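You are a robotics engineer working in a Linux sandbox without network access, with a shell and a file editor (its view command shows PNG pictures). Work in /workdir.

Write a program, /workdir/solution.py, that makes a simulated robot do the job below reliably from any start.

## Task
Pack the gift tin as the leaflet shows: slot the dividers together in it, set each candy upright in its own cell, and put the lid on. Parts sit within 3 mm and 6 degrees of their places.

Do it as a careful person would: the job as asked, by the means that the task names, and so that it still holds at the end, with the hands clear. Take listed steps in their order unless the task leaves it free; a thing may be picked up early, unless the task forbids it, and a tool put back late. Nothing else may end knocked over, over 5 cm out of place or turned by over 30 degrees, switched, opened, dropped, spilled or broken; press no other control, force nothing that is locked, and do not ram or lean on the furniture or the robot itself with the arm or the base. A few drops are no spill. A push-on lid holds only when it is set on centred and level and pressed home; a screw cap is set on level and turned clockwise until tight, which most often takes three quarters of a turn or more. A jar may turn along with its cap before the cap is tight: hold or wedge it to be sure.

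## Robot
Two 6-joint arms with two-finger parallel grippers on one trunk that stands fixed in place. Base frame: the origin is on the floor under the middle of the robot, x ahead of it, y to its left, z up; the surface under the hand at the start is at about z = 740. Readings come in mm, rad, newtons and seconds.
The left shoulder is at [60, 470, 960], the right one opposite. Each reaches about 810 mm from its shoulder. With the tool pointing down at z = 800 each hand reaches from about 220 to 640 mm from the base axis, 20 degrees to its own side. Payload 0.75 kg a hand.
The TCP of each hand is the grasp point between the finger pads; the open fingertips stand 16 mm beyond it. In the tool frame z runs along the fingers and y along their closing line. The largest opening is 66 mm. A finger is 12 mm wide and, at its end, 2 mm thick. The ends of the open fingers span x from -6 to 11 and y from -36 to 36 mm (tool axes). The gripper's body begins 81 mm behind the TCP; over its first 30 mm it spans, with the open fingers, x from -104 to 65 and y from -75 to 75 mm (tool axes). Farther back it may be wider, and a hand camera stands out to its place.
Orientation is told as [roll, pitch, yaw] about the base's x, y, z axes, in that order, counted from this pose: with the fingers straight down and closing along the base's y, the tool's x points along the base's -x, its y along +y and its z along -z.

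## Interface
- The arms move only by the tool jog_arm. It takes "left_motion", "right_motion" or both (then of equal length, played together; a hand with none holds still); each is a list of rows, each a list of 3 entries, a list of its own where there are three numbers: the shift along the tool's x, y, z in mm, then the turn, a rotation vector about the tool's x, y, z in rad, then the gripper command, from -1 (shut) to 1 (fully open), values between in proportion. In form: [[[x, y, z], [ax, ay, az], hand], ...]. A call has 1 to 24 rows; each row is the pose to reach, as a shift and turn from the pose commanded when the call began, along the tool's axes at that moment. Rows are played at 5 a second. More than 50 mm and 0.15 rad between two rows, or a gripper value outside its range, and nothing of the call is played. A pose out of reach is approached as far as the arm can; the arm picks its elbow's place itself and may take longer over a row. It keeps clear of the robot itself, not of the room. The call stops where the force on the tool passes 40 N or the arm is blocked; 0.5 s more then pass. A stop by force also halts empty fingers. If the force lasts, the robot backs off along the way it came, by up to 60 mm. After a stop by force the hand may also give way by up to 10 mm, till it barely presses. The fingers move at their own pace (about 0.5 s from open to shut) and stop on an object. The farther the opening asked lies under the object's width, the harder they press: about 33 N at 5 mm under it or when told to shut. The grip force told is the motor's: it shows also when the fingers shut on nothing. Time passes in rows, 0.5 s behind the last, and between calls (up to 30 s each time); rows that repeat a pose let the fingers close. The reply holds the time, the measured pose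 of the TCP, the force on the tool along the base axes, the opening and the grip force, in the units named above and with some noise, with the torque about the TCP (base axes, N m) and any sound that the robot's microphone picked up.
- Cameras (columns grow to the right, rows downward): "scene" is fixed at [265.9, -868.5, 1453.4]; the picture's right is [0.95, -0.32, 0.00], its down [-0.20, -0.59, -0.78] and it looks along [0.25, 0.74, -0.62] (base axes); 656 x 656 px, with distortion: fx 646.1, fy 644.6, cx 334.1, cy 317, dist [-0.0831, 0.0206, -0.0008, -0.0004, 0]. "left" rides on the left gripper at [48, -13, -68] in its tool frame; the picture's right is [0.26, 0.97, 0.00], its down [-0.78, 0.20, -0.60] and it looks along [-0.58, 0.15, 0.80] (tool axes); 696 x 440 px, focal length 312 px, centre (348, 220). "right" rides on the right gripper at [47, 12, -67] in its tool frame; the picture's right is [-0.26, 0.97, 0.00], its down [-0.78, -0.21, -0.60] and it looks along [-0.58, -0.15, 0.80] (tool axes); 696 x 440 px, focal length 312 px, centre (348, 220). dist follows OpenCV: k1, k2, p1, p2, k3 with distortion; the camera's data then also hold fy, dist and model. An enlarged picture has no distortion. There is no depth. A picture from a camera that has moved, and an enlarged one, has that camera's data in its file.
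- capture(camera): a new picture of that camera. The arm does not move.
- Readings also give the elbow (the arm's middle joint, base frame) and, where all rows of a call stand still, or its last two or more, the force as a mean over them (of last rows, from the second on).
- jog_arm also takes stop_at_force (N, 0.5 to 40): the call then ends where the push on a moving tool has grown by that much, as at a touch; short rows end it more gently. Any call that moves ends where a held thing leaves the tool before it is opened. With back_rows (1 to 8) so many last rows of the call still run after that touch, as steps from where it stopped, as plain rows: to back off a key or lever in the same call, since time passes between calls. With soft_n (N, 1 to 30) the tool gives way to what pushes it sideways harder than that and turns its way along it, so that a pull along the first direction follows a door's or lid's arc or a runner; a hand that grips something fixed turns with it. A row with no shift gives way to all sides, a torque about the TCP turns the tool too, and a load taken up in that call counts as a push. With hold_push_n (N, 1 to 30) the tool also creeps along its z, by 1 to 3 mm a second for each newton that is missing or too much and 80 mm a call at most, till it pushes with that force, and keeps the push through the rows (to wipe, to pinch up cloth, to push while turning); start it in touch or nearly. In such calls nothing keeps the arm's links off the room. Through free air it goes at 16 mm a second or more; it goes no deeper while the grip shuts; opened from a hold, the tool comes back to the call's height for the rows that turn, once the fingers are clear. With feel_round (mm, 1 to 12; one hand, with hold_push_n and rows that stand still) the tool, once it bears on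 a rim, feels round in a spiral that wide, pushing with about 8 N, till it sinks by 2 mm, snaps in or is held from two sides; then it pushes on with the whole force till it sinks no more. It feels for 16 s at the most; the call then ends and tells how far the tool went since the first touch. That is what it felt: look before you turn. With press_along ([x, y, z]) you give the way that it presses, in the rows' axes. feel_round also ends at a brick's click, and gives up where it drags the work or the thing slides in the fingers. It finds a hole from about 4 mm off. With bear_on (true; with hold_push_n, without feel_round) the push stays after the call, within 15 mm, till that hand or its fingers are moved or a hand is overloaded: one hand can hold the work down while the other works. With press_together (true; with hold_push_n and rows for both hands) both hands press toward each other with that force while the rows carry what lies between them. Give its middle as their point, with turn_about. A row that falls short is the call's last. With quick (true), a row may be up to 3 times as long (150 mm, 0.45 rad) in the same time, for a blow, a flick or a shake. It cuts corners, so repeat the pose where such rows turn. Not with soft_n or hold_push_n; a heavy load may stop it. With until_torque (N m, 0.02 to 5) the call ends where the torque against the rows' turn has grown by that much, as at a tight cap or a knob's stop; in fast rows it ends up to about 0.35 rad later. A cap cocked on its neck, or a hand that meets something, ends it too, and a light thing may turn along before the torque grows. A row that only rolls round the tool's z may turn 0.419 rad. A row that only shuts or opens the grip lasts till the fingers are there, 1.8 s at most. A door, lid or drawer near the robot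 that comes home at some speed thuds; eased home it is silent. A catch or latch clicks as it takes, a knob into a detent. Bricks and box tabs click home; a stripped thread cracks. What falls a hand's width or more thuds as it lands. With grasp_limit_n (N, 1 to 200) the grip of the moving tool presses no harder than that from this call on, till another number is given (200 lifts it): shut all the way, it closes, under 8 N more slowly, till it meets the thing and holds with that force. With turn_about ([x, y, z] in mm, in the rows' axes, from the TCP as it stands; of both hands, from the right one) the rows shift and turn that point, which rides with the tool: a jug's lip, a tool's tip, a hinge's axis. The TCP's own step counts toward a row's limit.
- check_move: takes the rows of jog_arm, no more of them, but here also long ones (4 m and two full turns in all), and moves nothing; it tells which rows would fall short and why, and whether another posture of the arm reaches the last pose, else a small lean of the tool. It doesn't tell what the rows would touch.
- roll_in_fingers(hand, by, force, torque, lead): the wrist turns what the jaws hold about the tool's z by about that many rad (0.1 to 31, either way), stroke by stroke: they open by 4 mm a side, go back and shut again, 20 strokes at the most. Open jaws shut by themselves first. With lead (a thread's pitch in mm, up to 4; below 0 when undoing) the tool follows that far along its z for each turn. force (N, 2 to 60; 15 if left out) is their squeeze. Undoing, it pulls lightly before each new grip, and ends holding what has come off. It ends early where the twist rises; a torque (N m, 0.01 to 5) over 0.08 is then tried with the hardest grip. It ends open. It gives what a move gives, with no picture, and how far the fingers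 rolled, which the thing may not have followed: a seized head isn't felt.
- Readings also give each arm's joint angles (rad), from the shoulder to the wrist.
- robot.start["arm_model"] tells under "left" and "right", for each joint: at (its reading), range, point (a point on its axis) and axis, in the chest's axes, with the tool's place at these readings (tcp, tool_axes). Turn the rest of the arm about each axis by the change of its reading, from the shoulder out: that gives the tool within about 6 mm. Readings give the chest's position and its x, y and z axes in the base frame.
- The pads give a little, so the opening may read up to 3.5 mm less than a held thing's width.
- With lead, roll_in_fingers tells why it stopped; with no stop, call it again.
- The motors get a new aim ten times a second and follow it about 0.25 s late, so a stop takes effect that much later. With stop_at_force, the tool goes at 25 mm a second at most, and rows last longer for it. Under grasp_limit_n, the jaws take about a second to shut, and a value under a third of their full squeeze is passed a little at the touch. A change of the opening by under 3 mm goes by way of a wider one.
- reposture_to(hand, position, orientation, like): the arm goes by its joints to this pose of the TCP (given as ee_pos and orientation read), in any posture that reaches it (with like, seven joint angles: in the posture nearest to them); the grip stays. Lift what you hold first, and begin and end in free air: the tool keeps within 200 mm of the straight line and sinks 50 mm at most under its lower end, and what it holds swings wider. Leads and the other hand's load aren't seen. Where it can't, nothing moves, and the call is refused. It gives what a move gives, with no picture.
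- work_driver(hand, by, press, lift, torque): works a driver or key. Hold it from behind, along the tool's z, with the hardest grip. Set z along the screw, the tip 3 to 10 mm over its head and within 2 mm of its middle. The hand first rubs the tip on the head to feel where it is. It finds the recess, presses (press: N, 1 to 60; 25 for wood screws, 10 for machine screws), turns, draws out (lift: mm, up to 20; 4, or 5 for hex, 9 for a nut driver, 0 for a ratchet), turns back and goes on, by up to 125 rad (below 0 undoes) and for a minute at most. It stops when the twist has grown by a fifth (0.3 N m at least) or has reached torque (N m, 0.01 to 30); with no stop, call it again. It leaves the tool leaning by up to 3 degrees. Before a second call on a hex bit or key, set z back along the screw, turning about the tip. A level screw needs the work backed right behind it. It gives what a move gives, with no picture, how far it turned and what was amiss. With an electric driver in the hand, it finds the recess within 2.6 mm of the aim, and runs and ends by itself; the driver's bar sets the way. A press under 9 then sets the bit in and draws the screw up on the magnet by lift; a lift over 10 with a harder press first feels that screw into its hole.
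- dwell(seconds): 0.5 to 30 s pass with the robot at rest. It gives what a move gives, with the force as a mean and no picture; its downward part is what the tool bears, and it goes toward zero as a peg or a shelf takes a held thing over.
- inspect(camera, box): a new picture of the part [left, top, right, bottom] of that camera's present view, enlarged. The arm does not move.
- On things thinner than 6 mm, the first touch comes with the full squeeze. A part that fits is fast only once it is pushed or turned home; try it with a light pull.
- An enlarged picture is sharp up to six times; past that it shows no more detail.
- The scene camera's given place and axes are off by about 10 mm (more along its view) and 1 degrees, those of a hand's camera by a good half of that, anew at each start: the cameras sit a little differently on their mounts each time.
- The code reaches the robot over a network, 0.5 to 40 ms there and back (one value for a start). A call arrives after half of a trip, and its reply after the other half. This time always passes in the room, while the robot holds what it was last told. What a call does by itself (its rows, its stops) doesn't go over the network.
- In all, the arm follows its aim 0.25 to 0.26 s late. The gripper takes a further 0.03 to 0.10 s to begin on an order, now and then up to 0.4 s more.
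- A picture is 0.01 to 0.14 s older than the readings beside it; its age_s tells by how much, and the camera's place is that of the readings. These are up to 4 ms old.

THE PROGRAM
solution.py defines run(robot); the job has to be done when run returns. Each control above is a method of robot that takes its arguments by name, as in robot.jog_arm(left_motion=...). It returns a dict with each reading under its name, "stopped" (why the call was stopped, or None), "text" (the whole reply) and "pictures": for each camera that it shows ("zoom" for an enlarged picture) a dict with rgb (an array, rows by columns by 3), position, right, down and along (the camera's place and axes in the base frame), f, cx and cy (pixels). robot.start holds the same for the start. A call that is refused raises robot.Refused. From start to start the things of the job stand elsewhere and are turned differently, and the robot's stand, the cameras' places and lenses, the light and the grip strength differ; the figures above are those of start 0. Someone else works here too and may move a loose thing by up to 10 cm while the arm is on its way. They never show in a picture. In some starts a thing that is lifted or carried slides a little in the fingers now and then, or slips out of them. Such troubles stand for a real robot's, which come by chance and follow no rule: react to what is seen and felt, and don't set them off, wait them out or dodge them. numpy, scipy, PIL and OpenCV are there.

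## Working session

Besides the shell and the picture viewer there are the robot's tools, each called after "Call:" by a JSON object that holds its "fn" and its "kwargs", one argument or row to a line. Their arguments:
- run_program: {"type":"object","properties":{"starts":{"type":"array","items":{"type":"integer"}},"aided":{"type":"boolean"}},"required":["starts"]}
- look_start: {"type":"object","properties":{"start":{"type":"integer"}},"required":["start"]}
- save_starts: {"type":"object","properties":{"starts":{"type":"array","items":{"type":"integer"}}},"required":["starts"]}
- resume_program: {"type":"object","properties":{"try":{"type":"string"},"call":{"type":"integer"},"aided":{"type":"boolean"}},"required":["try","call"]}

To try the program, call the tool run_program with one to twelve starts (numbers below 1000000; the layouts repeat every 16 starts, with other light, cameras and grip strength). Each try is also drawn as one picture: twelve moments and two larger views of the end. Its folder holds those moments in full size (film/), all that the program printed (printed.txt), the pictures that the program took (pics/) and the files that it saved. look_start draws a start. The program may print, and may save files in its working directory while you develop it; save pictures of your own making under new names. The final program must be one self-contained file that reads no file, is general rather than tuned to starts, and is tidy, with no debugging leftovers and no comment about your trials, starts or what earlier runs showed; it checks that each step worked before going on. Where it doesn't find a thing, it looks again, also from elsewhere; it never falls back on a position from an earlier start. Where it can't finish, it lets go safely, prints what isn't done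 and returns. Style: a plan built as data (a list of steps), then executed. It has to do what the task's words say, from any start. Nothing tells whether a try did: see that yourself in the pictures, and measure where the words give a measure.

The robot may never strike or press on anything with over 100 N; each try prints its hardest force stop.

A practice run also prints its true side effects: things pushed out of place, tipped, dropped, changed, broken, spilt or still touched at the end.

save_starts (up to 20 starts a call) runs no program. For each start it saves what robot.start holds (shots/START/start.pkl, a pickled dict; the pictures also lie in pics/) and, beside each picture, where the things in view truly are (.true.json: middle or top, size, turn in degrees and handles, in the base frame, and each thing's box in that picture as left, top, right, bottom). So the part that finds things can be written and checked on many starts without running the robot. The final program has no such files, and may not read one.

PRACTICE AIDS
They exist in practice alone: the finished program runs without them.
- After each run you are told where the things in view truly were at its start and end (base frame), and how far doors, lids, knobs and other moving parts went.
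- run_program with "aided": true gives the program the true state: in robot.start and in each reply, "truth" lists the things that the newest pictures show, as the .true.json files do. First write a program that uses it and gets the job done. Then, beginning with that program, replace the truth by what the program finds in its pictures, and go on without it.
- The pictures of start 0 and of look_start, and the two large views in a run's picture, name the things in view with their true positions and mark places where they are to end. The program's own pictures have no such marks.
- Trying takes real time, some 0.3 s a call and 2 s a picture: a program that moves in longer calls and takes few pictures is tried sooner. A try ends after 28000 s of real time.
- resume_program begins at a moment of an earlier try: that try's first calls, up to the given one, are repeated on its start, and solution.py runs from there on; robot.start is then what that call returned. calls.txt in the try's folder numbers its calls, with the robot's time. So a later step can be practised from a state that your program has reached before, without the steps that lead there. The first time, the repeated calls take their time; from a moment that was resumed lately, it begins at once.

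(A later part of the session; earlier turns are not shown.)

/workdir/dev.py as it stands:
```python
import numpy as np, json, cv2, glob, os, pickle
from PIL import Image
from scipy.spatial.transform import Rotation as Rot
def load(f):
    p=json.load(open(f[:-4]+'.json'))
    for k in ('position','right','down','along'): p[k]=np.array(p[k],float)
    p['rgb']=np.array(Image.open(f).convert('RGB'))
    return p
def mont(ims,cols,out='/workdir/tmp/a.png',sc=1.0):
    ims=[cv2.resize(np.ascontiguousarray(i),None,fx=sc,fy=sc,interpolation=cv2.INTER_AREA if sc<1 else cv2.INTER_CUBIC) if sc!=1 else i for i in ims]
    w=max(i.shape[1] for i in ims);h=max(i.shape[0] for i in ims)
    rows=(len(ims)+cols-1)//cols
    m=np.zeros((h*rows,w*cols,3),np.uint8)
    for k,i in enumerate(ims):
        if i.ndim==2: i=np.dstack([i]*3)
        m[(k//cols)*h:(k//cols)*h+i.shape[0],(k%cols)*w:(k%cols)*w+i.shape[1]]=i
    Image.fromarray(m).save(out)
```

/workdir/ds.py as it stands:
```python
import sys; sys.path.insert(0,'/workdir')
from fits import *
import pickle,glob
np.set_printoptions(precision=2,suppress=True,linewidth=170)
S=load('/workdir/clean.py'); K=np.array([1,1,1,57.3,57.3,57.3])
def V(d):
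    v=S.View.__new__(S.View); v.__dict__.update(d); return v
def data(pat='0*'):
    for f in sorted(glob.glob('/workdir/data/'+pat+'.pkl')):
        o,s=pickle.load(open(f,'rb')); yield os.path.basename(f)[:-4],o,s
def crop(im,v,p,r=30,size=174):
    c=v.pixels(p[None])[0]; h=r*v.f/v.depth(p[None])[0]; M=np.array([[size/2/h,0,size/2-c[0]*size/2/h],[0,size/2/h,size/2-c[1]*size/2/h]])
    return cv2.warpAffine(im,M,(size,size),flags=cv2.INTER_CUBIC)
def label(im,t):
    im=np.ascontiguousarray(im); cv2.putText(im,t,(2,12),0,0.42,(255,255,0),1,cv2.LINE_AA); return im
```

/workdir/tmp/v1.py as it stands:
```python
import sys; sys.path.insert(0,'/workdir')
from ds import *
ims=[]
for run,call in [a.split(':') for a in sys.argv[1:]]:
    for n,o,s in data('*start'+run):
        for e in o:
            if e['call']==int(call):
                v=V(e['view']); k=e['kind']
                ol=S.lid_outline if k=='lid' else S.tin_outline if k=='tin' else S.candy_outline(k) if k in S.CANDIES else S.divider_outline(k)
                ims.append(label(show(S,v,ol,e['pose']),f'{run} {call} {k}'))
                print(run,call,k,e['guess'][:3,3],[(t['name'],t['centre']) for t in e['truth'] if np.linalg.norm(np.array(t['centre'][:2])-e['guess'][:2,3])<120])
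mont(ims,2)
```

```bash
cd /workdir && python tmp/v1.py 41:240 && cat fits.py && sed -n '/^\[23[5-9]\]/,/^\[241\]/p' runs/033_start41/notes.txt | sed 's/  */ /g'; grep 'rack' runs/033_start41/notes.txt | head
```

```text
41 240 long divider [405.19 230.66 746.  ] [('short divider', [401.0, 264.0, 756.0]), ('long divider', [396.0, 224.0, 756.0]), ('short divider', [392.0, 185.0, 756.0]), ('divider block', [394.0, 205.0, 747.0])]
"""replay a run with the present solution.py; collect all fits. usage: fits.py RUN call,call,... [cols]"""
import sys,os,importlib.util,io,contextlib; sys.path.insert(0,'/workdir')
import numpy as np,cv2
from replay import *
from dev import mont
def load(path='/workdir/solution.py'):
    sp=importlib.util.spec_from_file_location('S',path); S=importlib.util.module_from_spec(sp); sys.modules['S']=S; sp.loader.exec_module(S); return S
def replay(d,S=None,stop=10**9):
    S=S or load(); F=[]; of=S.fit; fk=Fake(os.path.abspath(d),stop)
    def fit(views,g,o,*a,**k):
        r=of(views,g,o,*a,**k); F.append((fk.i,views,g,o,a,r)); return r
    S.fit=fit; cwd=os.getcwd(); os.chdir('/workdir/tmp')
    try:
        with contextlib.redirect_stdout(io.StringIO()): S.run(fk)
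    except Done: pass
    os.chdir(cwd); S.fit=of
    return S,F
def show(S,v,o,pose,reach=1):
    im=v.rgb.astype(np.float32); im[v.clear==0]=im[v.clear==0]*.85+(0,0,30); im=np.clip(im,0,255).astype(np.uint8)
    (p,t,out),f,c=o(v,pose); px=v.pixels(S.apply(pose,p)); n=S.unit(v.pixels(S.apply(pose,p+t))-px)[:,::-1]*(1,-1)
    n*=np.sign(((v.pixels(S.apply(pose,p+out))-px)*n).sum(1))[:,None]
    span=np.clip(reach*v.f/np.maximum(v.depth(S.apply(pose,p)),1),2,60); off,found=S.seek(v,px,n,span,f,c); ok=found&(abs(off)<span/2)
    for u,a,b in zip(px,ok,found):
        if abs(u).max()<3000: cv2.circle(im,tuple(np.round(u*8).astype(int).tolist()),8,(0,255,0) if a else (255,255,0) if b else (0,80,255),-1,cv2.LINE_AA,3)
    return im
if __name__=='__main__':
    ims=[]
    for d,calls in zip(sys.argv[1::2],sys.argv[2::2]):
        calls=[int(c) for c in calls.split(',')]; S,F=replay(glob.glob(f'/workdir/runs/{d}')[0],stop=max(calls)+2)
        for c in calls:
            fs=[f for f in F if f[0]==c]
            if not fs: print('no fit at',c); continue
            i,views,g,o,a,r=fs[-1]; ims.append(show(S,views[-1],o,r.pose,a[-1][-1] if a else 1)); print(c,r.matched,round(r.share,2))
    mont(ims,min(2,len(ims)))
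[236] fit tin 423 0.97 [1.38 0.91 0.83 0.51 0.53 0.11]
[236] fit long divider 74 0.84 [-0.22 0.07 -0. -0.01 0.07 0.05]
[236] TRUE long[0 1](-0.7 1.2 z13 y0 t0)
[236] sits long divider [-0. 0.48 -0. 0. 0. -0.01]
[236] == pack long divider 0 -0.5
[236] transfer left long divider [405.19 230.66] -> [377.51 25.09] lean 0 [-0.92 0.89 1.11 -0.12 1.13 2.47]
[240] fit long divider 80 0.91 [ 2.39 0.56 0.22 0. -0. -0.33]
[242] ~aim [-1.14 0.77 -0.18 0.28 0.12 -0.01] 
[242] ~glide [ -1.96 1.33 -24.18 0.28 0.12 -0.01] 1.6
[243] ~glide [ -1.24 1.39 -18.56 0.35 0.19 -0.04] 2.6
[244] ~glide [ 0.39 0.97 -12.9 0.4 0.03 -0.08] 2.1
[245] ~glide [ 0.38 0.66 -6.78 0.31 -0.08 0.21] 2.2
[246] ~glide [-0. 0.2 -5.25 0.43 -0.06 0.24] 1.9
[247] ~glide [ 0.38 -0.47 -2.04 0.33 -0.19 0.27] 2.4
[248] ~glide [ 0.64 -0.74 0.56 0.24 -0.25 0.18] 1.4
[249] gripped long divider 0.6 [0.72 0.67 0.56 0.26 0.22 0.18] [0.02 0.1 0.1 ]
[253] fit tin 160 0.94 [ 2.17 -0.87 0.62 0.52 0.31 -0.31]
[255] ~aim [-0.74 0.12 -0.36 -0.04 0.31 0.21] 
[255] ~glide [ -1.32 0.93 -13.36 -0.04 0.31 0.21] 0.9
[256] ~glide [-0.54 0.85 -8.73 -0.03 0.28 0.29] 1.6
[257] ~glide [-0.17 0.64 -3.72 -0.15 0.19 0.23] 1.2
[258] ~glide [-0.04 0.37 -2.34 -0.12 0.29 0.33] 2.3
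[259] ~glide [ 0.1 0.45 -0.1 -0.14 0.17 0.29] 2.4
[259] rim ends 0.4 1.3 along -0.4 z 58.1 F 0.8
[260] ~glide [ 1.24 0.7 -18.78 0.04 -0.35 -21.26] 1.6
[261] ~glide [ 1.21 0.4 -15.17 0.04 -0.37 -21.2 ] 1.9
[262] ~glide [ 1.55 -0.73 -11.74 -0.14 -0.49 -21.27] 1.6
[263] ~glide [ 0.75 0.18 -8.21 -0.01 -0.51 -21.35] 1.3
[264] ~glide [ -0.17 0.51 -6.01 0.18 -0.42 -21.43] 3.6
[265] ~glide [ -0.64 0.94 -5.62 0.3 -0.32 -21.36] 4.5
[266] ~glide [ -0.3 0.84 -3.91 0.3 -0.33 -21.33] 3.3
[267] ~glide [ -0.47 0.74 -2.31 0.3 -0.34 -21.31] 4.0
[268] ~glide [ -0.35 0.75 -1.7 0.3 -0.34 -21.31] 4.5
[269] ~glide [ -0.6 1.05 -0.48 0.42 -0.36 -21.35] 4.0
[270] inside ends -0.8 -1.1 along -0.9 z 35.1 F 1.3
[270] ~glide [ -1.1 -1. -10.09 -0.05 -0.22 -0.11] 2.9
[271] ~glide [-1.69 -0.12 -9.2 0.34 0.07 -0.04] 3.9
[272] ~glide [-1.76 0.19 -7.89 0.34 0.07 -0.03] 3.1
[273] ~glide [-1.42 0.29 -5.68 0.35 0.06 -0. ] 3.7
[274] ~glide [-1.56 0.3 -4.96 0.48 0.07 0.02] 4.4
[275] ~touch [-1.11 0.01 -2.95 0.49 0.06 -0.06] 4.8
[275] gate ends 0.2 0.1 along -1.3 z 27.9 F 3.2
[275] ~trim [ 0.14 -0.35 -24.94 0.49 0.06 -0.06] 
[275] trimmed ends 0.2 0.1 along -1.3 z 27.9 F 3.2
[275] ~glide [ -1.11 0.01 -13.95 0.49 0.06 -0.06] 4.8
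[276] ~touch [ -0.78 0.34 -12.67 0.53 0.17 -0.03] 4.5
[276] caught ends 0.6 0.5 along -1.1 z 26.7 F 2.9
[277] wiggled ends 1.5 0.5 along -0.3 z 26.2 F 2.5
[277] ~glide [ 0.12 0.55 -26.17 0.5 0.15 -0.3 ] 4.1
[278] ~glide [ 0.38 -0.19 -24.07 0.2 -0.03 -0.08] 3.5
[279] ~glide [ 0.29 0.01 -23.47 0.2 -0.03 -0.08] 4.6
[280] ~touch [ 0.4 0.01 -23.37 0.2 -0.03 -0.08] 9.7
[280] touch ends 0.5 0.3 along 0.3 z 23.4 F 8.1
[280] TROUBLE the divider does not go in
[283] ~aim [-0.72 -0.61 0.38 -0.05 0.2 -0.07] 
[283] ~glide [ -1.3 0.2 -12.62 -0.05 0.2 -0.07] 1.8
[284] ~glide [-0.41 -0.18 -7.6 -0.03 0.18 -0.09] 1.9
[285] ~glide [-0.45 0.33 -4.39 -0.02 0.17 -0.05] 1.3
[286] ~glide [-0.52 0.42 -3.95 0.09 0.14 -0.04] 1.2
[287] ~glide [ 0.23 -0.07 -1.74 0.09 0.12 0.01] 2.5
[288] ~glide [ 0.04 0.04 0.34 -0. 0.15 -0.09] 2.5
[288] rim ends 0.7 0.4 along -0.3 z 57.7 F 1.2
[289] ~glide [ 1.09 0.17 -59.74 0.04 -0.47 -21.46] 0.5
[290] ~glide [ 0.3 1.13 -56.66 0.31 -0.28 -21.52] 2.1
[291] ~glide [ 0.54 0.94 -54.85 0.31 -0.29 -21.49] 1.6
[292] ~glide [ 0.45 0.09 -46.58 0. -0.53 -21.46] 2.1
[293] ~glide [ -0.26 0.42 -43.19 0.12 -0.44 -21.3 ] 2.0
[294] ~glide [ 0.07 -0.11 -40.56 -0.01 -0.56 -21.27] 2.5
[295] ~glide [ -0.9 0.22 -34.66 0.06 -0.48 -21.26] 1.9
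[296] ~glide [ -0.88 0.24 -29.43 0.08 -0.5 -21.31] 2.2
[297] ~touch [ -0.52 0.24 -27.71 0.19 -0.53 -21.22] 13.3
[297] levelled ends 33.1 -31.7 along -0.6 z 22.7 F 12.0
[300] fit tin 164 0.95 [-0.45 -0.07 0.89 0.61 0.28 -0.18]
[302] ~aim [-0.65 0.92 0.86 -0.08 0.11 -0. ] 
[302] ~glide [ -1.23 1.73 -12.14 -0.08 0.11 -0. ] 1.9
[303] ~glide [-0.55 1.75 -7.42 -0.07 0.09 0.07] 1.7
[304] ~glide [-0.08 0.95 -3.9 -0.05 0.07 0.03] 1.4
[305] ~glide [ 0.12 1.07 -2.43 -0.15 0.11 0.05] 1.9
[306] ~glide [ 0.18 0.97 -0.2 -0.1 0.08 0.09] 1.3
[306] rim ends 1.4 1.6 along -0.4 z 58.2 F -0.4
[307] ~glide [ 0.03 0. -18.91 0.03 -0.44 -21.45] 0.8
[308] ~glide [ -0.46 0.51 -14.87 0.15 -0.47 -21.52] 2.1
[309] ~glide [ -0.74 -0.09 -8.94 0.16 -0.5 -21.54] 0.9
[310] ~glide [ -0.66 -0.38 -5.22 0.16 -0.52 -21.49] 1.9
[311] ~glide [ -0.24 -1.08 -3.03 0.05 -0.52 -21.51] 1.5
[312] ~glide [ -0.41 -0.88 -1.62 0.05 -0.53 -21.49] 2.1
[313] ~glide [ 0.23 -1.6 1.9 -0.12 -0.64 -21.51] 1.4
[314] inside ends -1.1 -0.5 along 1.3 z 34.6 F -0.7
[314] ~glide [ 0.76 -1.43 -9.54 -0.16 -0.56 0.21] 1.0
[315] ~glide [ 1.36 -2.27 -5.33 -0.51 -0.76 0.23] 0.6
[316] ~glide [ 0.62 -1.01 -5.26 -0.26 -0.54 0.25] 0.9
[317] ~glide [ 0.64 -1.11 -4.35 -0.26 -0.54 0.26] 1.4
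[318] ~glide [ 1.26 -1.86 -0.71 -0.5 -0.78 0.28] 1.2
[318] gate ends -1.7 -0.9 along 2.0 z 25.8 F -0.5
[318] ~trim [ -0.71 -1.29 -22.72 -0.5 -0.78 0.28] 
[320] ~trim [ -0.82 0.59 -22.24 -0.11 -0.48 0.38] 
[321] ~trim [ -0.86 0.32 -22.1 -0.27 -0.39 -0.19] 
[322] ~trim [ 0.24 0.09 -21.96 -0.31 -0.55 -0.19] 
[323] ~trimmed [ 0.95 -0.96 -21.67 -0.68 -0.75 -0.1 ] 
[323] trimmed ends -0.5 -0.8 along 3.6 z 24.7 F -2.4
[323] ~glide [ 2.92 -1.53 -10.66 -0.68 -0.75 -0.1 ] -0.7
[324] ~glide [ 2.92 -1.43 -10.56 -0.68 -0.75 -0.1 ] 2.9
[325] ~touch [ 2.83 -1.43 -10.26 -0.68 -0.75 -0.1 ] 4.9
[325] caught ends -0.4 -0.7 along 3.5 z 24.3 F 3.2
[326] wiggled ends 0.6 0.3 along 2.4 z 23.8 F 1.7
[326] ~glide [ 2.11 -0.31 -23.82 -0.36 -0.67 -0.08] 3.4
[327] ~glide [ 1.45 0.01 -23.51 -0.23 -0.6 -0.02] 3.5
[328] ~glide [ 1.18 -0.2 -23.1 -0.19 -0.63 0.16] 6.0
[329] ~touch [ 1.08 -0.1 -23.1 -0.19 -0.63 0.15] 7.9
[329] touch ends 0.2 0.6 along 1.3 z 23.1 F 6.2
[329] TROUBLE the divider does not go in
[332] fit tin 160 0.91 [-1.27 0.46 0.7 0.63 0.39 -0.26]
[334] ~aim [-1.19 -0.16 2.05 -0.17 -0.19 0.09] 
[334] ~glide [ -1.77 0.65 -10.95 -0.17 -0.19 0.09] 1.4
[335] ~glide [-1.61 1.58 -7.55 -0.15 -0.14 0.13] 1.7
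[336] ~glide [-0.85 1.18 -3.72 -0.16 -0.21 0.2 ] 1.4
[337] ~glide [-0.32 0.98 -2.52 -0.15 -0.22 0.22] 1.9
[338] ~glide [-0.6 1.2 -1.63 -0.12 -0.16 0.13] 0.5
[339] ~glide [-0.05 0.5 0.79 -0.12 -0.18 0.18] 1.3
[339] rim ends 2.3 2.8 along -0.5 z 57.2 F -0.4
[340] ~glide [ -0.11 0.51 -18.2 0.13 -0.43 -21.74] 0.5
[341] ~glide [ 0.38 0.02 -13.88 0.15 -0.45 -21.78] 1.1
[342] ~glide [ 0.77 -0.06 -8.08 0.05 -0.47 -21.81] 1.2
[343] ~glide [ 0.52 -0.16 -5.46 0.05 -0.48 -21.78] 2.0
[344] ~glide [ 0.37 -0.06 -2.95 0.05 -0.49 -21.75] 0.6
[345] ~glide [ 0.59 0.05 -0.66 -0.06 -0.49 -21.73] 1.8
[346] inside ends 2.5 2.5 along 0.5 z 36.5 F 0.0
[346] ~glide [ 0.69 0.41 -11.46 0.03 -0.4 0.01] 1.7
[347] ~glide [ 0.26 0.96 -9.78 0.21 -0.22 0.06] 2.6
[348] ~glide [ 0.01 0.15 -7.66 0.21 -0.24 0.09] 2.4
[349] ~glide [ 0.28 -0.55 -4.85 0.21 -0.26 0.14] 2.2
[350] ~glide [ 0.79 -1.59 -0.44 -0.13 -0.47 0.11] 0.8
[350] gate ends 0.3 0.6 along 1.3 z 25.5 F -0.9
[350] ~trim [ -0.45 -1.22 -22.45 -0.13 -0.47 0.11] 
[352] ~trim [ -1.39 0.12 -23.44 0.22 -0.28 0.12] 
[353] ~trim [ -0.39 -1.2 -20.75 -0.05 -0.39 0.21] 
[354] ~trim [ -0.29 -1.2 -20.75 -0.05 -0.39 0.21] 
[355] ~trim [ -0.19 -1.1 -20.85 -0.05 -0.39 0.21] 
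[356] ~trim [ 0.43 -0.17 -20.85 0.07 -0.33 -0.18] 
[357] ~trimmed [ 0.74 0.34 -20.74 0.13 -0.34 -0.18] 
[357] trimmed ends 2.7 2.1 along 1.9 z 23.7 F -1.0
[357] ~glide [ 1.98 -0.03 -9.73 0.13 -0.34 -0.18] 0.7
[358] ~glide [ 1.88 -0.13 -9.83 0.12 -0.34 -0.13] 2.0
[359] ~glide [ 1.81 -0.05 -9.68 0.21 -0.43 -0.13] 3.8
[360] ~touch [ 1.03 1.05 -9.36 0.33 -0.41 -0.14] 5.1
[360] caught ends 3.5 3.0 along 0.7 z 23.4 F 3.4
[361] wiggled ends 4.4 3.0 along -0.1 z 23.3 F 4.5
[361] ~glide [ 0.48 1.81 -23.36 0.18 -0.2 -0.44] 6.2
[362] ~glide [ 0.28 1.91 -23.36 0.18 -0.2 -0.44] 5.6
[363] ~touch [ 0.11 2.23 -23.26 0.31 -0.13 -0.31] 9.5
[363] touch ends 4.5 3.6 along -0.6 z 23.2 F 7.8
[363] TROUBLE the divider does not go in
[366] ~aim [-1.97 0.82 0.15 -0.03 0.12 0.11] 
[366] ~glide [ -2.55 1.64 -12.85 -0.03 0.12 0.11] 0.9
[367] ~glide [-0.68 0.96 -7.34 -0.11 0.08 0.04] 1.5
[368] ~glide [-0.32 1.07 -4.91 -0.04 0.06 -0.03] 0.5
[369] ~glide [-0.36 1.19 -3.02 0.05 0.14 0.02] 2.5
[370] ~glide [ 0.08 0.59 -0.81 0.05 0.13 0.06] 1.7
[371] ~glide [ 0.39 0.06 1.63 -0.11 -0.06 -0.04] 2.4
[371] rim ends 0.8 0.6 along 0.0 z 56.4 F 0.9
[372] ~glide [ 1.02 0.11 -59.79 -0.03 -0.56 -21.42] 0.6
[373] ~glide [ 0.71 0.35 -55.01 -0.01 -0.47 -21.35] 0.6
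[374] ~glide [ 0.33 0.89 -50.2 0.13 -0.39 -21.39] 2.6
[375] ~glide [ 0.15 0.46 -43.45 0. -0.52 -21.38] 1.6
[376] ~glide [ 0.06 0.29 -37.65 0.01 -0.5 -21.29] 1.9
[377] ~glide [ 0.01 0.2 -30.81 0.01 -0.53 -21.21] 1.7
[378] ~glide [ -0.49 0.7 -27.87 0.16 -0.57 -21.01] 5.4
[379] ~touch [ -0.66 0.83 -27.59 0.3 -0.47 -21.1 ] 13.1
[379] levelled ends 33.5 -31.0 along -1.0 z 22.6 F 11.6
[382] fit tin 161 0.94 [-1.56 1.01 0.68 0.73 0.29 0.02]
[384] ~aim [-1.86 -0.23 0.46 -0.1 0.24 0.02] 
[384] ~glide [ -2.44 0.58 -12.54 -0.1 0.24 0.02] 1.9
[385] ~glide [-2.06 1.1 -7.92 -0.09 0.23 0.08] 1.9
[386] ~glide [-1.02 0.2 -4.12 -0.2 0.19 0.15] 0.9
[387] ~glide [-0.17 0.42 -2.31 -0.12 0.21 0.2 ] 1.6
[388] ~glide [ 0.14 0.73 -1.5 -0.12 0.21 0.21] 1.7
[389] ~glide [ 0.89 -0.17 1.91 -0.18 0.15 0.27] 1.6
[389] rim ends -1.3 -0.4 along 0.6 z 56.1 F 0.0
[390] ~glide [ 2.42 -0.37 -15.54 -0.26 -0.62 -21.4 ] 0.3
[391] ~glide [ 2.67 -1.42 -9.1 -0.66 -0.82 -21.56] -0.3
[392] ~glide [ 1.54 -0.9 -6.41 -0.54 -0.73 -21.59] 0.8
[393] ~glide [ 1.26 -1.73 -3.59 -0.73 -0.84 -21.56] 1.0
[394] ~glide [ 0.94 -1.22 -1.95 -0.55 -0.86 -21.65] 1.3
[395] ~glide [ 0.67 -0.79 0.02 -0.53 -0.75 -21.63] 1.6
[396] inside ends -1.2 -1.7 along 0.5 z 37.1 F -1.2
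[396] ~glide [ 0.24 -0.4 -12.13 -0.33 -0.55 -0.14] 0.4
[397] ~glide [-0.32 -0.29 -8.65 -0.45 -0.54 -0. ] 1.0
[398] ~glide [-0.53 0.35 -6.05 -0.27 -0.41 -0.06] 1.9
[399] ~glide [-1.19 0.88 -4.86 -0.18 -0.32 -0.05] 2.0
[400] ~glide [-1.14 0.99 -3.45 -0.11 -0.3 -0.02] 1.6
[401] ~glide [-1.08 1.03 -1.87 0. -0.16 0.03] 1.5
[402] ~touch [-1.02 1.04 1.05 0.01 -0.17 0.06] 5.3
[402] gate ends -0.6 -0.4 along -1.3 z 23.9 F 3.7
[402] ~trim [ 0.22 0.67 -20.95 0.01 -0.17 0.06] 
[404] ~trim [ 0.25 0.66 -20.91 0.1 -0.22 0.24] 
[405] ~trim [ 0.35 0.56 -20.91 0.1 -0.22 0.24] 
[406] ~trim [ 0.82 -0.19 -20.89 -0.06 -0.4 0.05] 
[407] ~trim [ 0.5 -0.18 -20.81 -0.11 -0.37 -0.06] 
[408] ~trimmed [ 0.5 -0.15 -20.75 -0.13 -0.25 -0.05] 
[408] trimmed ends -1.2 -1.3 along -0.7 z 23.8 F 3.7
[408] ~glide [-0.75 0.22 -9.76 -0.13 -0.25 -0.05] 5.3
[409] ~touch [-0.75 0.22 -9.76 -0.13 -0.25 -0.05] 5.2
[409] caught ends -1.2 -1.3 along -0.7 z 23.8 F 3.6
[410] wiggled ends -0.5 -1.5 along -0.9 z 23.7 F 6.8
[410] ~glide [ -0.81 0.41 -23.73 0.01 -0.27 -0.33] 8.4
[411] ~touch [ -0.81 0.41 -23.72 -0. -0.27 -0.22] 9.1
[411] touch ends -0.7 -1.4 along -0.9 z 23.7 F 7.5
[411] TROUBLE the divider does not go in
[414] fit tin 159 0.89 [ 0.64 -0.06 0.52 0.66 0.28 0.06]
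[416] ~aim [-2.04 -0.12 0.52 -0.26 0.14 0.23] 
[416] ~glide [ -2.62 0.7 -12.48 -0.26 0.14 0.23] 1.1
[417] ~glide [-1.92 1.13 -8.76 -0.11 0.19 0.31] 1.4
[418] ~glide [-1.26 1.15 -5.25 -0.1 0.18 0.37] 1.9
[419] ~glide [-0.43 0.77 -2.47 -0.19 0.21 0.31] 1.9
[420] ~glide [ 0.02 0.15 0.48 -0.22 0.08 0.35] 1.0
[420] rim ends 0.1 1.2 along 3.7 z 57.5 F -0.9
[421] ~glide [ 0.81 0.5 -18.29 0.12 -0.46 -21.53] 1.3
[422] ~glide [ 1.18 0.24 -14.51 0.14 -0.36 -21.51] 1.0
[423] ~glide [ 1.38 0.32 -8.67 0.02 -0.49 -21.45] 1.5
[424] ~glide [ 0.72 -0.09 -5.47 -0.1 -0.49 -21.42] 1.4
[425] ~glide [ 1.24 -1.14 -1.53 -0.41 -0.71 -21.38] 0.6
[426] ~glide [ 0.79 -0.94 1.19 -0.41 -0.72 -21.36] 1.7
[427] inside ends 0.6 -0.0 along 4.1 z 36.5 F -1.0
[427] ~glide [ 0.07 -0.11 -11.49 -0.14 -0.4 -0.21] 0.9
[428] ~glide [-0.34 0.54 -9.01 0.05 -0.23 -0.15] 1.1
[429] ~glide [-0.22 0.02 -6.4 -0.09 -0.32 -0.13] 1.5
[430] ~glide [-0.34 0.86 -4.7 0.07 -0.19 -0.09] 1.2
[431] ~glide [-0.42 0.56 -3.5 0.07 -0.2 -0.08] 2.1
[432] ~glide [-0.05 -0.04 -0.58 0.08 -0.22 -0.02] 2.4
[432] gate ends 0.3 0.2 along 3.9 z 25.6 F 0.5
[432] ~trim [ 0. -0.05 -22.58 0.08 -0.22 -0.02] 
[432] trimmed ends 0.3 0.2 along 3.9 z 25.6 F 0.5
[432] ~glide [ -0.05 -0.04 -11.58 0.08 -0.22 -0.02] 2.4
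[433] ~glide [-0.11 0.17 -9.87 0.08 -0.23 -0.01] 4.0
[434] ~touch [-0.21 0.07 -9.67 0.08 -0.23 -0. ] 4.9
[434] caught ends 0.3 0.3 along 3.8 z 23.7 F 3.0
[435] wiggled ends -0.1 0.6 along 3.9 z 23.5 F 2.3
[435] ~glide [ -0.17 -0.08 -23.49 0.18 -0.41 0.22] 4.2
[436] ~glide [ -0.17 -0.08 -23.39 0.18 -0.41 0.22] 6.6
[437] ~touch [ -0.37 0.12 -23.39 0.18 -0.41 0.21] 10.6
[437] touch ends 0.1 0.7 along 3.7 z 23.4 F 8.7
[437] TROUBLE the divider does not go in
[440] ~aim [-1.95 -0.34 -0.36 -0.07 0.26 0.07] 
[440] ~glide [ -2.54 0.47 -13.36 -0.07 0.26 0.07] 1.6
< truncated lines 280-379 >
...55.31 0.26 -0.58 -21.63] 1.3
[524] ~glide [ -0.3 1.58 -50.61 0.51 -0.46 -21.56] 1.9
[525] ~glide [ 0.53 0.9 -44.68 0.54 -0.49 -21.68] 1.4
[526] ~glide [ 1.24 -0. -36.96 0.32 -0.56 -21.58] 1.8
[527] ~glide [ 1.09 0.41 -30.91 0.42 -0.61 -21.39] 1.9
[528] ~glide [ 0.78 0.71 -28.28 0.53 -0.64 -21.36] 4.3
[529] ~touch [ 0.42 0.78 -27.72 0.62 -0.77 -21.37] 8.7
[529] levelled ends 34.3 -30.9 along 0.1 z 22.7 F 7.1
[532] fit tin 155 0.88 [ 0.26 -0.12 0.64 0.6 0.22 -0.09]
[534] ~aim [-2.4 -0.74 0.61 0.06 0.17 0.08] 
[534] ~glide [ -2.98 0.07 -12.39 0.06 0.17 0.08] 1.4
[535] ~glide [-2.4 0.99 -7.47 0.07 0.16 0.15] 2.1
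[536] ~glide [-1.85 1.31 -4.75 0.08 0.15 0.19] 1.7
[537] ~glide [-1.2 1.52 -1.94 0.09 0.14 0.23] 1.7
[538] ~glide [-0.78 2.03 -0.74 0.1 0.13 0.25] 2.0
[538] rim ends -1.0 -0.3 along -1.6 z 58.7 F 0.3
[539] ~glide [ 0.94 0.75 -15.75 -0.23 -0.54 -21.66] 1.5
[540] ~glide [ 0.34 2. -13.84 0.15 -0.41 -21.74] 1.5
[541] ~glide [ 0.67 1.5 -12.73 0.15 -0.42 -21.71] 1.3
[542] ~glide [ 0.7 1.4 -11.02 0.15 -0.43 -21.68] 1.5
[543] ~glide [ 0.91 1.33 -10.26 0.16 -0.32 -21.66] 1.9
[544] ~glide [ -0.13 0.52 -8.05 0.15 -0.34 -21.63] 1.4
[545] ~glide [ -0.5 0.42 -6.54 0.15 -0.35 -21.61] 1.1
[546] ~glide [ -0.13 -0.68 -3.52 0.15 -0.37 -21.55] 2.1
[547] ~glide [ -0.01 -1.01 -1.19 0.02 -0.49 -21.53] 2.0
[548] ~glide [ 0.39 -1.2 1.38 -0.19 -0.47 -21.62] 1.5
[549] inside ends -4.7 -4.6 along 1.9 z 34.3 F -1.9
[549] ~glide [ 1.07 -2.18 -9.27 -0.55 -0.58 0.03] -0.2
[550] ~glide [ 1.21 -2.3 -6.63 -0.58 -0.7 0.05] 1.3
[551] ~glide [ 1.46 -2.5 -3.42 -0.65 -0.76 0.09] 1.7
[552] ~glide [ 0.9 -1.88 -2.33 -0.56 -0.67 0.1 ] 0.6
[553] ~glide [ 1.13 -1.87 -0.13 -0.6 -0.66 0.07] 1.6
[553] gate ends -4.5 -4.3 along 1.9 z 25.2 F -0.1
[553] ~trim [ -0.71 -1.33 -22.14 -0.6 -0.66 0.07] 
[555] ~trim [ -1.46 -0.2 -21.93 -0.39 -0.54 0.02] 
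[556] ~trim [ -1.25 -0.19 -21.83 -0.39 -0.54 0.02] 
[557] ~trim [ -0.66 0.11 -21.83 -0.38 -0.53 0.03] 
[558] ~trim [ -0.55 0.34 -21.76 -0.35 -0.43 0.1 ] 
[559] ~trim [ -0.23 0.15 -21.16 -0.34 -0.43 0.11] 
[560] ~trimmed [ -0.13 0.05 -21.06 -0.34 -0.44 0.12] 
[560] trimmed ends -3.0 -2.7 along 1.9 z 24.1 F 0.3
[560] ~glide [ 1.71 -0.49 -10.05 -0.34 -0.44 0.12] 2.0
[561] ~glide [ 1.81 -0.49 -9.85 -0.34 -0.44 0.12] 3.6
[562] ~glide [ 1.91 -0.49 -9.75 -0.34 -0.44 0.12] 3.6
[563] ~glide [ 1.92 -0.39 -9.45 -0.34 -0.44 0.13] 3.5
[564] ~touch [ 1.92 -0.29 -9.35 -0.34 -0.44 0.13] 6.0
[564] caught ends -2.8 -2.4 along 2.1 z 23.4 F 4.3
[565] wiggled ends -2.6 -2.5 along 1.9 z 23.3 F 4.3
[565] ~glide [ 1.71 -0.12 -23.32 -0.37 -0.54 0.05] 6.0
[566] ~touch [ 1.74 -0.03 -23.29 -0.26 -0.58 0.05] 7.3
[566] touch ends -2.4 -2.3 along 1.9 z 23.3 F 5.6
[566] TROUBLE the divider does not go in
[569] fit tin 158 0.88 [-0.32 0.19 0.83 0.63 0.24 0.11]
[571] ~aim [-1.35 -0.51 4.15 -0.24 -0.37 -0. ] 
[572] ~aim [-1.45 -0.12 1.94 0.01 0.09 0.15] 
[572] ~glide [ -2.03 0.69 -11.06 0.01 0.09 0.15] 0.8
[573] ~glide [-1.65 2.04 -9.14 0.31 0.23 0.21] 1.5
[574] ~glide [-1.45 2.03 -7.64 0.17 0.15 0.21] 1.7
[575] ~glide [-1.73 2.46 -6.57 0.21 0.26 0.23] 2.1
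[576] ~glide [-0.8 1.34 -4.24 0.12 0.15 0.28] 1.3
[577] ~glide [-0.85 1.24 -2.72 0.19 0.13 0.19] 1.8
[578] ~glide [-0.84 1.66 -1.73 0.21 0.18 0.21] 2.4
[579] ~glide [-0.37 0.86 1.49 0.21 0.16 0.27] 2.2
[579] rim ends 1.0 1.8 along -0.9 z 56.5 F 0.5
[580] ~glide [ 0.32 0.43 -17.59 0.17 -0.29 -21.51] 0.6
[581] ~glide [ 0.17 0.83 -13.47 0.06 -0.35 -21.53] 2.4
[582] ~glide [ 0.51 0.45 -8.43 0.25 -0.34 -21.55] 1.4
[583] ~glide [ 0.65 0.16 -3.75 0.03 -0.34 -21.5 ] 1.4
[584] ~glide [ 0.4 0.36 -2.53 0.14 -0.35 -21.48] 1.3
[585] ~glide [ 0.33 0.15 0.28 0.02 -0.41 -21.45] 1.9
[586] inside ends -0.3 -0.0 along 0.0 z 35.9 F 0.6
[586] ~glide [ -0.09 -0.57 -10.87 0.07 -0.21 0.07] 2.3
[587] ~glide [-0.39 -0.27 -7.63 0.19 -0.21 0.12] 1.5
[588] ~glide [-0.06 -0.35 -4.45 0.09 -0.19 0.16] 2.1
[589] ~glide [-0.41 -0.26 -3.61 0.2 -0.23 0.17] 0.7
[590] ~glide [-0.67 0.07 -2.04 0.25 -0.12 0.08] 2.1
[591] ~glide [-0.6 0.3 -0.73 0.39 -0.05 0.12] 1.6
[591] gate ends 0.4 0.7 along -0.8 z 25.7 F -0.1
[591] ~trim [ 0.15 0.08 -22.72 0.39 -0.05 0.12] 
[591] trimmed ends 0.4 0.7 along -0.8 z 25.7 F -0.1
[591] ~glide [ -0.6 0.3 -11.73 0.39 -0.05 0.12] 1.6
[592] ~glide [ -0.87 0.3 -10.22 0.39 -0.06 0.13] 1.3
[593] ~touch [-0.93 0.75 -9.35 0.52 0.14 0.17] 10.3
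[593] caught ends 0.6 1.2 along -1.3 z 23.3 F 8.6
[594] wiggled ends 0.8 1.4 along -1.2 z 23.3 F 9.2
[594] ~glide [ -0.72 0.87 -23.27 0.54 0.19 0.18] 10.9
[595] ~touch [ -0.76 0.88 -23.24 0.73 0.24 0.32] 12.3
[595] touch ends 0.7 1.7 along -1.3 z 23.2 F 10.6
[595] TROUBLE the divider does not go in
[598] ~aim [-2.38 0.52 1.01 -0.08 -0.18 0.07] 
[598] ~glide [ -2.96 1.33 -11.99 -0.08 -0.18 0.07] 1.4
[599] ~glide [-1.68 1.85 -6.97 -0.08 -0.2 0.26] 2.5
[600] ~glide [-1.83 1.96 -4.06 -0.06 -0.2 0.19] 2.6
[601] ~glide [-1.08 1.26 -1.65 -0.06 -0.22 0.25] 2.2
[602] ~glide [-1.15 1.16 0.06 -0.06 -0.23 0.27] 1.2
[602] rim ends 1.0 1.8 along -1.5 z 57.9 F -1.3
[603] ~glide [ -0.42 1.09 -60.76 -0.02 -0.43 -21.57] 0.9
[604] ~glide [ -0.2 1.11 -57.12 0.22 -0.42 -21.55] 1.9
[605] ~glide [ -0.02 0.79 -55.62 -0.01 -0.51 -21.6 ] 1.3
[606] ~glide [ 0.22 0.32 -50.01 0.12 -0.45 -21.55] 1.3
[607] ~glide [ -0.16 0.94 -43.78 0.14 -0.47 -21.6 ] 1.5
[608] ~glide [ 0.87 -0.46 -37.95 0.13 -0.52 -21.37] 2.9
[609] ~glide [ 0.69 0.09 -31.56 0.16 -0.43 -21.41] 1.6
[610] ~touch [ 0.54 0.09 -27.56 0.04 -0.43 -21.31] 8.0
[610] levelled ends 33.3 -31.8 along 0.4 z 22.6 F 5.5
[613] fit tin 157 0.88 [-0.15 0.06 0.59 0.61 0.32 -0.05]
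[615] ~aim [-2.19 0.17 2.48 -0.3 -0.06 -0.11] 
[615] ~glide [ -2.78 0.98 -10.52 -0.3 -0.06 -0.11] 1.4
[616] ~glide [-2.25 1.71 -7.17 0.04 0.01 -0.14] 2.4
[617] ~glide [-1.11 0.81 -3.35 -0.09 -0.09 -0.08] 1.6
[618] ~glide [-0.78 1.23 -2.56 0. 0. -0.05] 2.3
[619] ~glide [-0.66 1.74 -1.74 0.06 -0.01 -0.04] 2.1
[620] ~glide [-0.63 1.64 -0.44 0.06 -0.02 -0.02] 1.8
[620] rim ends 2.1 2.0 along -1.4 z 58.4 F -0.5
[621] ~glide [ 0.31 1.21 -17.78 0.09 -0.48 -21.37] 0.4
[622] ~glide [ 0.36 1.22 -13.78 -0.01 -0.48 -21.43] 1.6
[623] ~glide [ 0.28 1.02 -9.04 0.11 -0.52 -21.36] 1.9
[624] ~glide [ -0.47 -0.6 -5.75 -0.02 -0.54 -21.31] 1.9
[625] ~glide [ -0.13 -0.79 -2.05 -0.12 -0.54 -21.37] 0.6
[626] ~glide [ -0.29 -0.89 -0.14 -0.12 -0.55 -21.34] 1.7
[627] inside ends -1.1 -0.5 along 0.8 z 35.0 F -1.6
[627] ~glide [ 0.39 -1.29 -10. -0.15 -0.37 0.2 ] 0.7
[628] ~glide [ 1.08 -2.03 -6.68 -0.46 -0.59 0.32] 0.9
[629] ~glide [ 1.03 -1.93 -4.07 -0.45 -0.6 0.35] 0.2
[630] ~glide [ 0.68 -1.71 -1.78 -0.43 -0.56 0.38] 1.2
[631] ~glide [ 0.8 -1.31 -0.57 -0.43 -0.56 0.39] 0.6
[631] gate ends -1.5 -0.3 along 1.3 z 25.6 F -1.7
[631] ~trim [ -0.48 -0.93 -22.58 -0.43 -0.56 0.39] 
[633] ~trim [ -1.11 0. -22.37 -0.15 -0.41 0.41] 
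[634] ~trim [ -0.31 -0.14 -22.42 -0.17 -0.61 -0. ] 
[635] ~trimmed [ -0.4 -0.14 -21.81 -0.17 -0.61 0. ] 
[635] trimmed ends -0.0 -0.0 along 1.2 z 24.8 F -1.6
[635] ~glide [ 0.88 -0.51 -10.81 -0.17 -0.61 0. ] 0.7
[636] ~glide [ 0.98 -0.41 -10.81 -0.17 -0.61 0. ] 2.2
[637] ~glide [ 0.88 -0.21 -10.61 -0.17 -0.61 0. ] 3.6
[638] ~glide [ 0.89 0.09 -10.1 -0.17 -0.61 0. ] 4.4
[639] ~touch [ 0.8 0.19 -9.6 -0.17 -0.61 0.01] 5.2
[639] caught ends 0.6 0.6 along 0.9 z 23.6 F 2.9
[640] wiggled ends 1.5 1.3 along -0.1 z 23.5 F 5.4
[640] ~glide [ 0.19 1.04 -23.49 0.19 -0.42 -0.07] 7.7
[641] ~touch [ 0.09 1.24 -23.49 0.18 -0.42 0.03] 10.4
[641] touch ends 1.5 1.6 along -0.2 z 23.5 F 8.1
[641] TROUBLE the divider does not go in
[644] fit tin 153 0.86 [-0.6 0.52 0.56 0.67 0.37 -0.24]
[646] ~aim [-1.92 -0.07 0.76 0.23 0.21 0.26] 
[646] ~glide [ -2.51 0.75 -12.24 0.23 0.21 0.26] 1.1
[647] ~glide [-0.71 0.15 -5. 0.1 0.06 0.26] 1.3
[648] ~glide [-0.42 -0.06 -3.21 -0.1 0. 0.27] 1.1
[649] ~glide [-0.11 -0.29 -0.78 -0.27 -0.19 0.27] 0.6
[649] rim ends 1.3 2.2 along -0.3 z 58.8 F -0.5
[650] ~glide [ 0.5 -0.13 -20.01 -0.2 -0.65 -21.79] 0.0
[651] ~glide [ 0.4 0.39 -15.1 -0.13 -0.62 -21.72] 0.6
[652] ~glide [ -0.1 1.11 -9.98 -0.12 -0.63 -21.79] 1.5
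[653] ~glide [ -0.8 1.94 -6.17 0.06 -0.55 -21.74] 2.3
[654] ~glide [ -0.15 1.14 -3.96 0.06 -0.57 -21.68] 0.7
[655] ~glide [ -0.13 0.64 -1.67 -0.05 -0.57 -21.65] 2.0
[656] ~glide [ -0.08 0.67 -0.38 0.07 -0.49 -21.5 ] 2.5
[657] inside ends 1.7 2.1 along 0.0 z 36.4 F -0.6
[657] ~glide [ 0.06 -0.06 -11.43 -0.04 -0.32 0.13] 0.5
[658] ~glide [ 0.14 -0.17 -9.19 0.07 -0.37 0.17] 1.5
[659] ~glide [ 0.55 -0.68 -6.98 -0.07 -0.46 0.19] 1.7
[660] ~glide [ 0.86 -1.32 -3.66 -0.3 -0.64 0.2 ] 2.2
[661] ~glide [ 1.2 -1.72 -0.57 -0.42 -0.67 0.24] 1.0
[661] gate ends -0.0 0.7 along 1.9 z 25.6 F -0.1
[661] ~trim [ -0.59 -1.19 -22.58 -0.42 -0.67 0.24] 
[663] ~trim [ -1.25 -0.36 -22.29 -0.26 -0.54 0.25] 
[664] ~trim [ -0.94 -0.87 -21.97 -0.27 -0.6 0.26] 
[665] ~trim [ -0.67 0.08 -20.68 -0.04 -0.45 -0.32] 
[666] ~trim [ -0.57 0.08 -20.68 -0.05 -0.45 -0.21] 
[667] ~trimmed [ 0.32 -0.96 -20.8 -0.48 -0.63 -0.07] 
[667] trimmed ends 0.9 0.7 along 2.7 z 23.8 F 0.7
[667] ~glide [ 2.11 -1.49 -9.79 -0.48 -0.63 -0.07] 1.8
[668] ~glide [ 2.11 -1.19 -9.79 -0.48 -0.62 -0.08] 3.2
[669] ~glide [ 2.1 -1.09 -9.69 -0.49 -0.63 0.04] 2.6
[670] ~touch [ 2.11 -0.89 -9.49 -0.47 -0.62 -0.08] 5.4
[670] caught ends 1.5 1.2 along 2.5 z 23.5 F 4.3
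[671] wiggled ends 2.3 1.7 along 1.9 z 23.3 F 7.7
[671] ~glide [ 1.71 -0.3 -23.31 -0.13 -0.67 -0.18] 8.8
[672] ~touch [ 1.6 -0.1 -23.31 -0.13 -0.67 -0.19] 9.6
[672] touch ends 2.4 1.8 along 1.8 z 23.3 F 8.5
[672] TROUBLE the divider does not go in
[675] ~aim [-2.4 0.17 2.43 -0.01 -0.18 -0.06] 
[675] ~glide [ -2.98 0.99 -10.57 -0.01 -0.18 -0.06] 1.1
[676] ~glide [-2.39 1.41 -7.15 0.14 -0.12 0.01] 1.2
[677] ~glide [-2.05 1.62 -4.94 0.15 -0.13 0.05] 1.4
[678] ~glide [-1.52 1.83 -2.93 0.16 -0.14 0.08] 1.9
[679] ~glide [-1.19 2.14 -1.23 0.16 -0.14 0.1 ] 2.0
[680] ~glide [-0.56 1.03 1.78 0.02 -0.23 0.15] 1.4
[680] rim ends 1.3 1.7 along -1.1 z 56.2 F 0.0
[681] ~glide [ 0.15 0.94 -60.71 0.13 -0.55 -21.55] 1.5
[682] ~glide [ -0.06 1.46 -55.51 0.15 -0.51 -21.6 ] 1.4
[683] ~glide [ 0.45 0.58 -49.61 0.11 -0.48 -21.55] 2.0
[684] ~glide [ 0.76 0.29 -44.09 0.12 -0.51 -21.47] 2.4
[685] ~glide [ 0.84 -0.1 -38.09 -0.06 -0.52 -21.29] 1.2
[686] ~glide [ -0.61 -0.18 -31.98 0.05 -0.45 -21.21] 1.8
[687] ~glide [ -0.99 -0.06 -28.05 0.23 -0.44 -21.15] 4.8
[688] ~touch [ -1.15 0.14 -27.83 0.34 -0.46 -21.15] 12.0
[688] levelled ends 32.8 -31.8 along -1.3 z 22.8 F 10.6
[691] fit tin 150 0.86 [-0.5 0.6 0.71 0.61 0.35 0.03]
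[693] ~aim [-2.81 0.43 1.25 -0.03 0.2 0.15] 
[693] ~glide [ -3.4 1.24 -11.75 -0.03 0.2 0.15] 1.0
[694] ~glide [-2.39 0.86 -5.93 -0.01 0.17 0.21] 1.0
[695] ~glide [-1.57 1.07 -4.52 0. 0.17 0.23] 2.0
[696] ~glide [-1.04 1.18 -2.61 0.01 0.16 0.27] 2.0
[697] ~glide [-1.02 1.39 -1.51 0.01 0.16 0.28] 1.4
[698] ~glide [-0.97 1.7 0.3 0.09 0.19 0.31] 2.4
[698] rim ends -0.0 0.9 along -1.8 z 57.7 F 0.4
[699] ~glide [ 1.23 0.8 -15.38 -0.2 -0.6 -21.68] 1.3
[700] ~glide [ 0.14 2.16 -13.78 0.23 -0.42 -21.65] 1.9
[701] ~glide [ 0.36 1.74 -10.57 -0.01 -0.52 -21.62] 1.6
[702] ~glide [ 0.45 1.27 -7.27 0.11 -0.44 -21.55] 2.0
[703] ~glide [ 0.43 -0.04 -3.45 0.11 -0.47 -21.47] 1.8
[704] ~glide [ 0.68 -0.44 -1.14 0.11 -0.49 -21.43] 1.6
[705] ~glide [ 0.48 -0.23 0.65 -0. -0.48 -21.42] 1.3
[706] inside ends -2.2 -1.9 along -0.1 z 36.6 F -1.1
[706] ~glide [ -0.24 -0.95 -11.6 0.1 -0.25 0.1 ] 0.9
[707] ~glide [-0.1 -1.26 -8.09 -0.03 -0.34 0.07] 1.7
[708] ~glide [ 0.34 -1.92 -2.24 -0.35 -0.62 0.16] 1.2
[709] ~glide [ 0.27 -1.48 -1.07 -0.3 -0.51 0.07] 2.2
[710] ~glide [-0. -1.28 0.24 -0.3 -0.51 0.08] 2.6
[710] gate ends -2.7 -2.5 along 0.5 z 24.8 F 0.6
[710] ~trim [ -0.49 -1.14 -21.77 -0.3 -0.51 0.08] 
[712] ~trim [ -0.93 -0.28 -21.28 -0.06 -0.3 0.22] 
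[713] ~trim [ -0.83 -0.18 -21.28 -0.06 -0.3 0.22] 
[714] ~trim [ -0.73 -0.18 -21.28 -0.06 -0.3 0.23] 
[715] ~trim [ 0.48 -1.04 -21.47 -0.4 -0.57 -0.21] 
[716] ~trim [ 0.45 -0.1 -21.36 -0.12 -0.42 -0.18] 
[717] ~trimmed [ 0.59 0.4 -21.03 -0.01 -0.45 -0.18] 
[717] trimmed ends -0.4 -0.9 along 1.0 z 24.0 F 1.1
[717] ~glide [ 1.07 0.25 -10.02 -0.01 -0.45 -0.18] 3.1
[718] ~glide [ 1.2 0.67 -9.82 0.08 -0.41 -0.28] 4.0
[719] ~glide [ 0.73 1.29 -9.62 0.22 -0.33 -0.27] 4.1
[720] ~touch [ 0.67 1.38 -9.28 0.33 -0.37 -0.27] 9.6
[720] caught ends 0.9 0.0 along 0.3 z 23.3 F 7.6
[721] wiggled ends 1.2 -0.0 along 0.2 z 23.2 F 7.1
[721] ~glide [ 0.61 1.47 -23.25 0.44 -0.4 -0.38] 9.1
[722] ~touch [ 0.52 1.66 -23.23 0.49 -0.42 -0.27] 13.4
[722] touch ends 1.2 0.3 along 0.0 z 23.2 F 11.4
[722] TROUBLE the divider does not go in
[723] TROUBLE! the long divider cannot be set down
[727] ~aim [-3.07 0.51 1.12 0.34 0.08 -0.1 ] 
[727] ~glide [ -3.89 1.07 -51.88 0.34 0.08 -0.1 ] 1.7
[728] ~glide [ -2.9 0.75 -46.73 0.38 -0.01 -0.14] 1.9
[729] ~glide [ -2.08 1.32 -40.81 0.44 0.06 -0.04] 2.5
[730] ~glide [ -1.66 1.43 -34.86 0.49 0.01 0.04] 1.4
[731] ~glide [ -1.03 1.35 -28.82 0.53 -0.05 0.12] 2.3
[732] ~touch [ -0.15 1.65 -24.88 0.64 -0.03 0.13] 5.6
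[732] put long divider [ 0.34 -1.94 21.89 -0.64 -0.04 -0.13] 3.7
[743] calib right 196 0.92
[746] calib right 208 0.82
[802] rack short divider 382 0.75
[802] rack long divider 90 0.16
[802] rack short divider 344 0.71
[802] stock divi[ 494 -259] divi[ 512 -337] truf[ 618 -250] pral[ 664 -323] choc[ 383 -220] pral[ 421 -295] pral[ 299 -100] choc[646 53] pral[ 349 -347] 
[802] transfer left long divider [407.76 229.01] -> [380.07 24.44] lean 0 [-0.92 0.91 1.07 -0.11 1.16 2.47]
[806] fit long divider 39 0.44 [-0.5 1.12 0.25 0. -0. 0.11]
[806] TROUBLE! the long divider is not where it was
[814] calib right 204 0.96
[816] calib right 267 0.8
[872] rack short divider 461 0.9
[872] rack long divider 89 0.16
[872] rack short divider 427 0.88
[872] stock divi[ 494 -259] divi[ 511 -337] truf[ 617 -249] pral[ 664 -324] choc[ 382 -221] pral[ 421 -295] pral[ 299 -100] choc[647 53] pral[ 348 -347] 
[872] transfer left long divider [407.76 229.01] -> [382.1 19.87] lean -5 [-0.95 0.88 1.15 -0.05 1.06 2.44]
[876] fit long divider 42 0.48 [-10.64 0.63 0.03 0. -0. 0.16]
[876] TROUBLE! the long divider is not where it was
[884] calib right 261 0.88
[886] calib right 273 0.81
[942] rack short divider 444 0.87
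[942] rack long divider 60 0.11
[942] rack short divider 383 0.79
[942] stock divi[ 494 -258] divi[ 512 -336] truf[ 617 -249] pral[ 664 -323] choc[ 382 -221] pral[ 421 -296] pral[ 299 -101] choc[646 53] pral[ 349 -347] 
[942] transfer left long divider [407.76 229.01] -> [382.24 20.57] lean -5 [-0.94 0.88 1.15 -0.05 1.05 2.44]
[946] fit long divider 40 0.45 [-10.15 0.77 0. 0. 0. 0.11]
[946] TROUBLE! the long divider is not where it was
[946] TRUE long[0 1](-0.9 0.2 z13 y0 t0)
[97]    rack long divider 530 0.87
[97]    rack short divider 400 0.83
[97]    rack long divider 406 0.83
[97]    rack short divider 318 0.87
[802]    rack short divider 382 0.75
[802]    rack long divider 90 0.16
[802]    rack short divider 344 0.71
[872]    rack short divider 461 0.9
[872]    rack long divider 89 0.16
[872]    rack short divider 427 0.88
```

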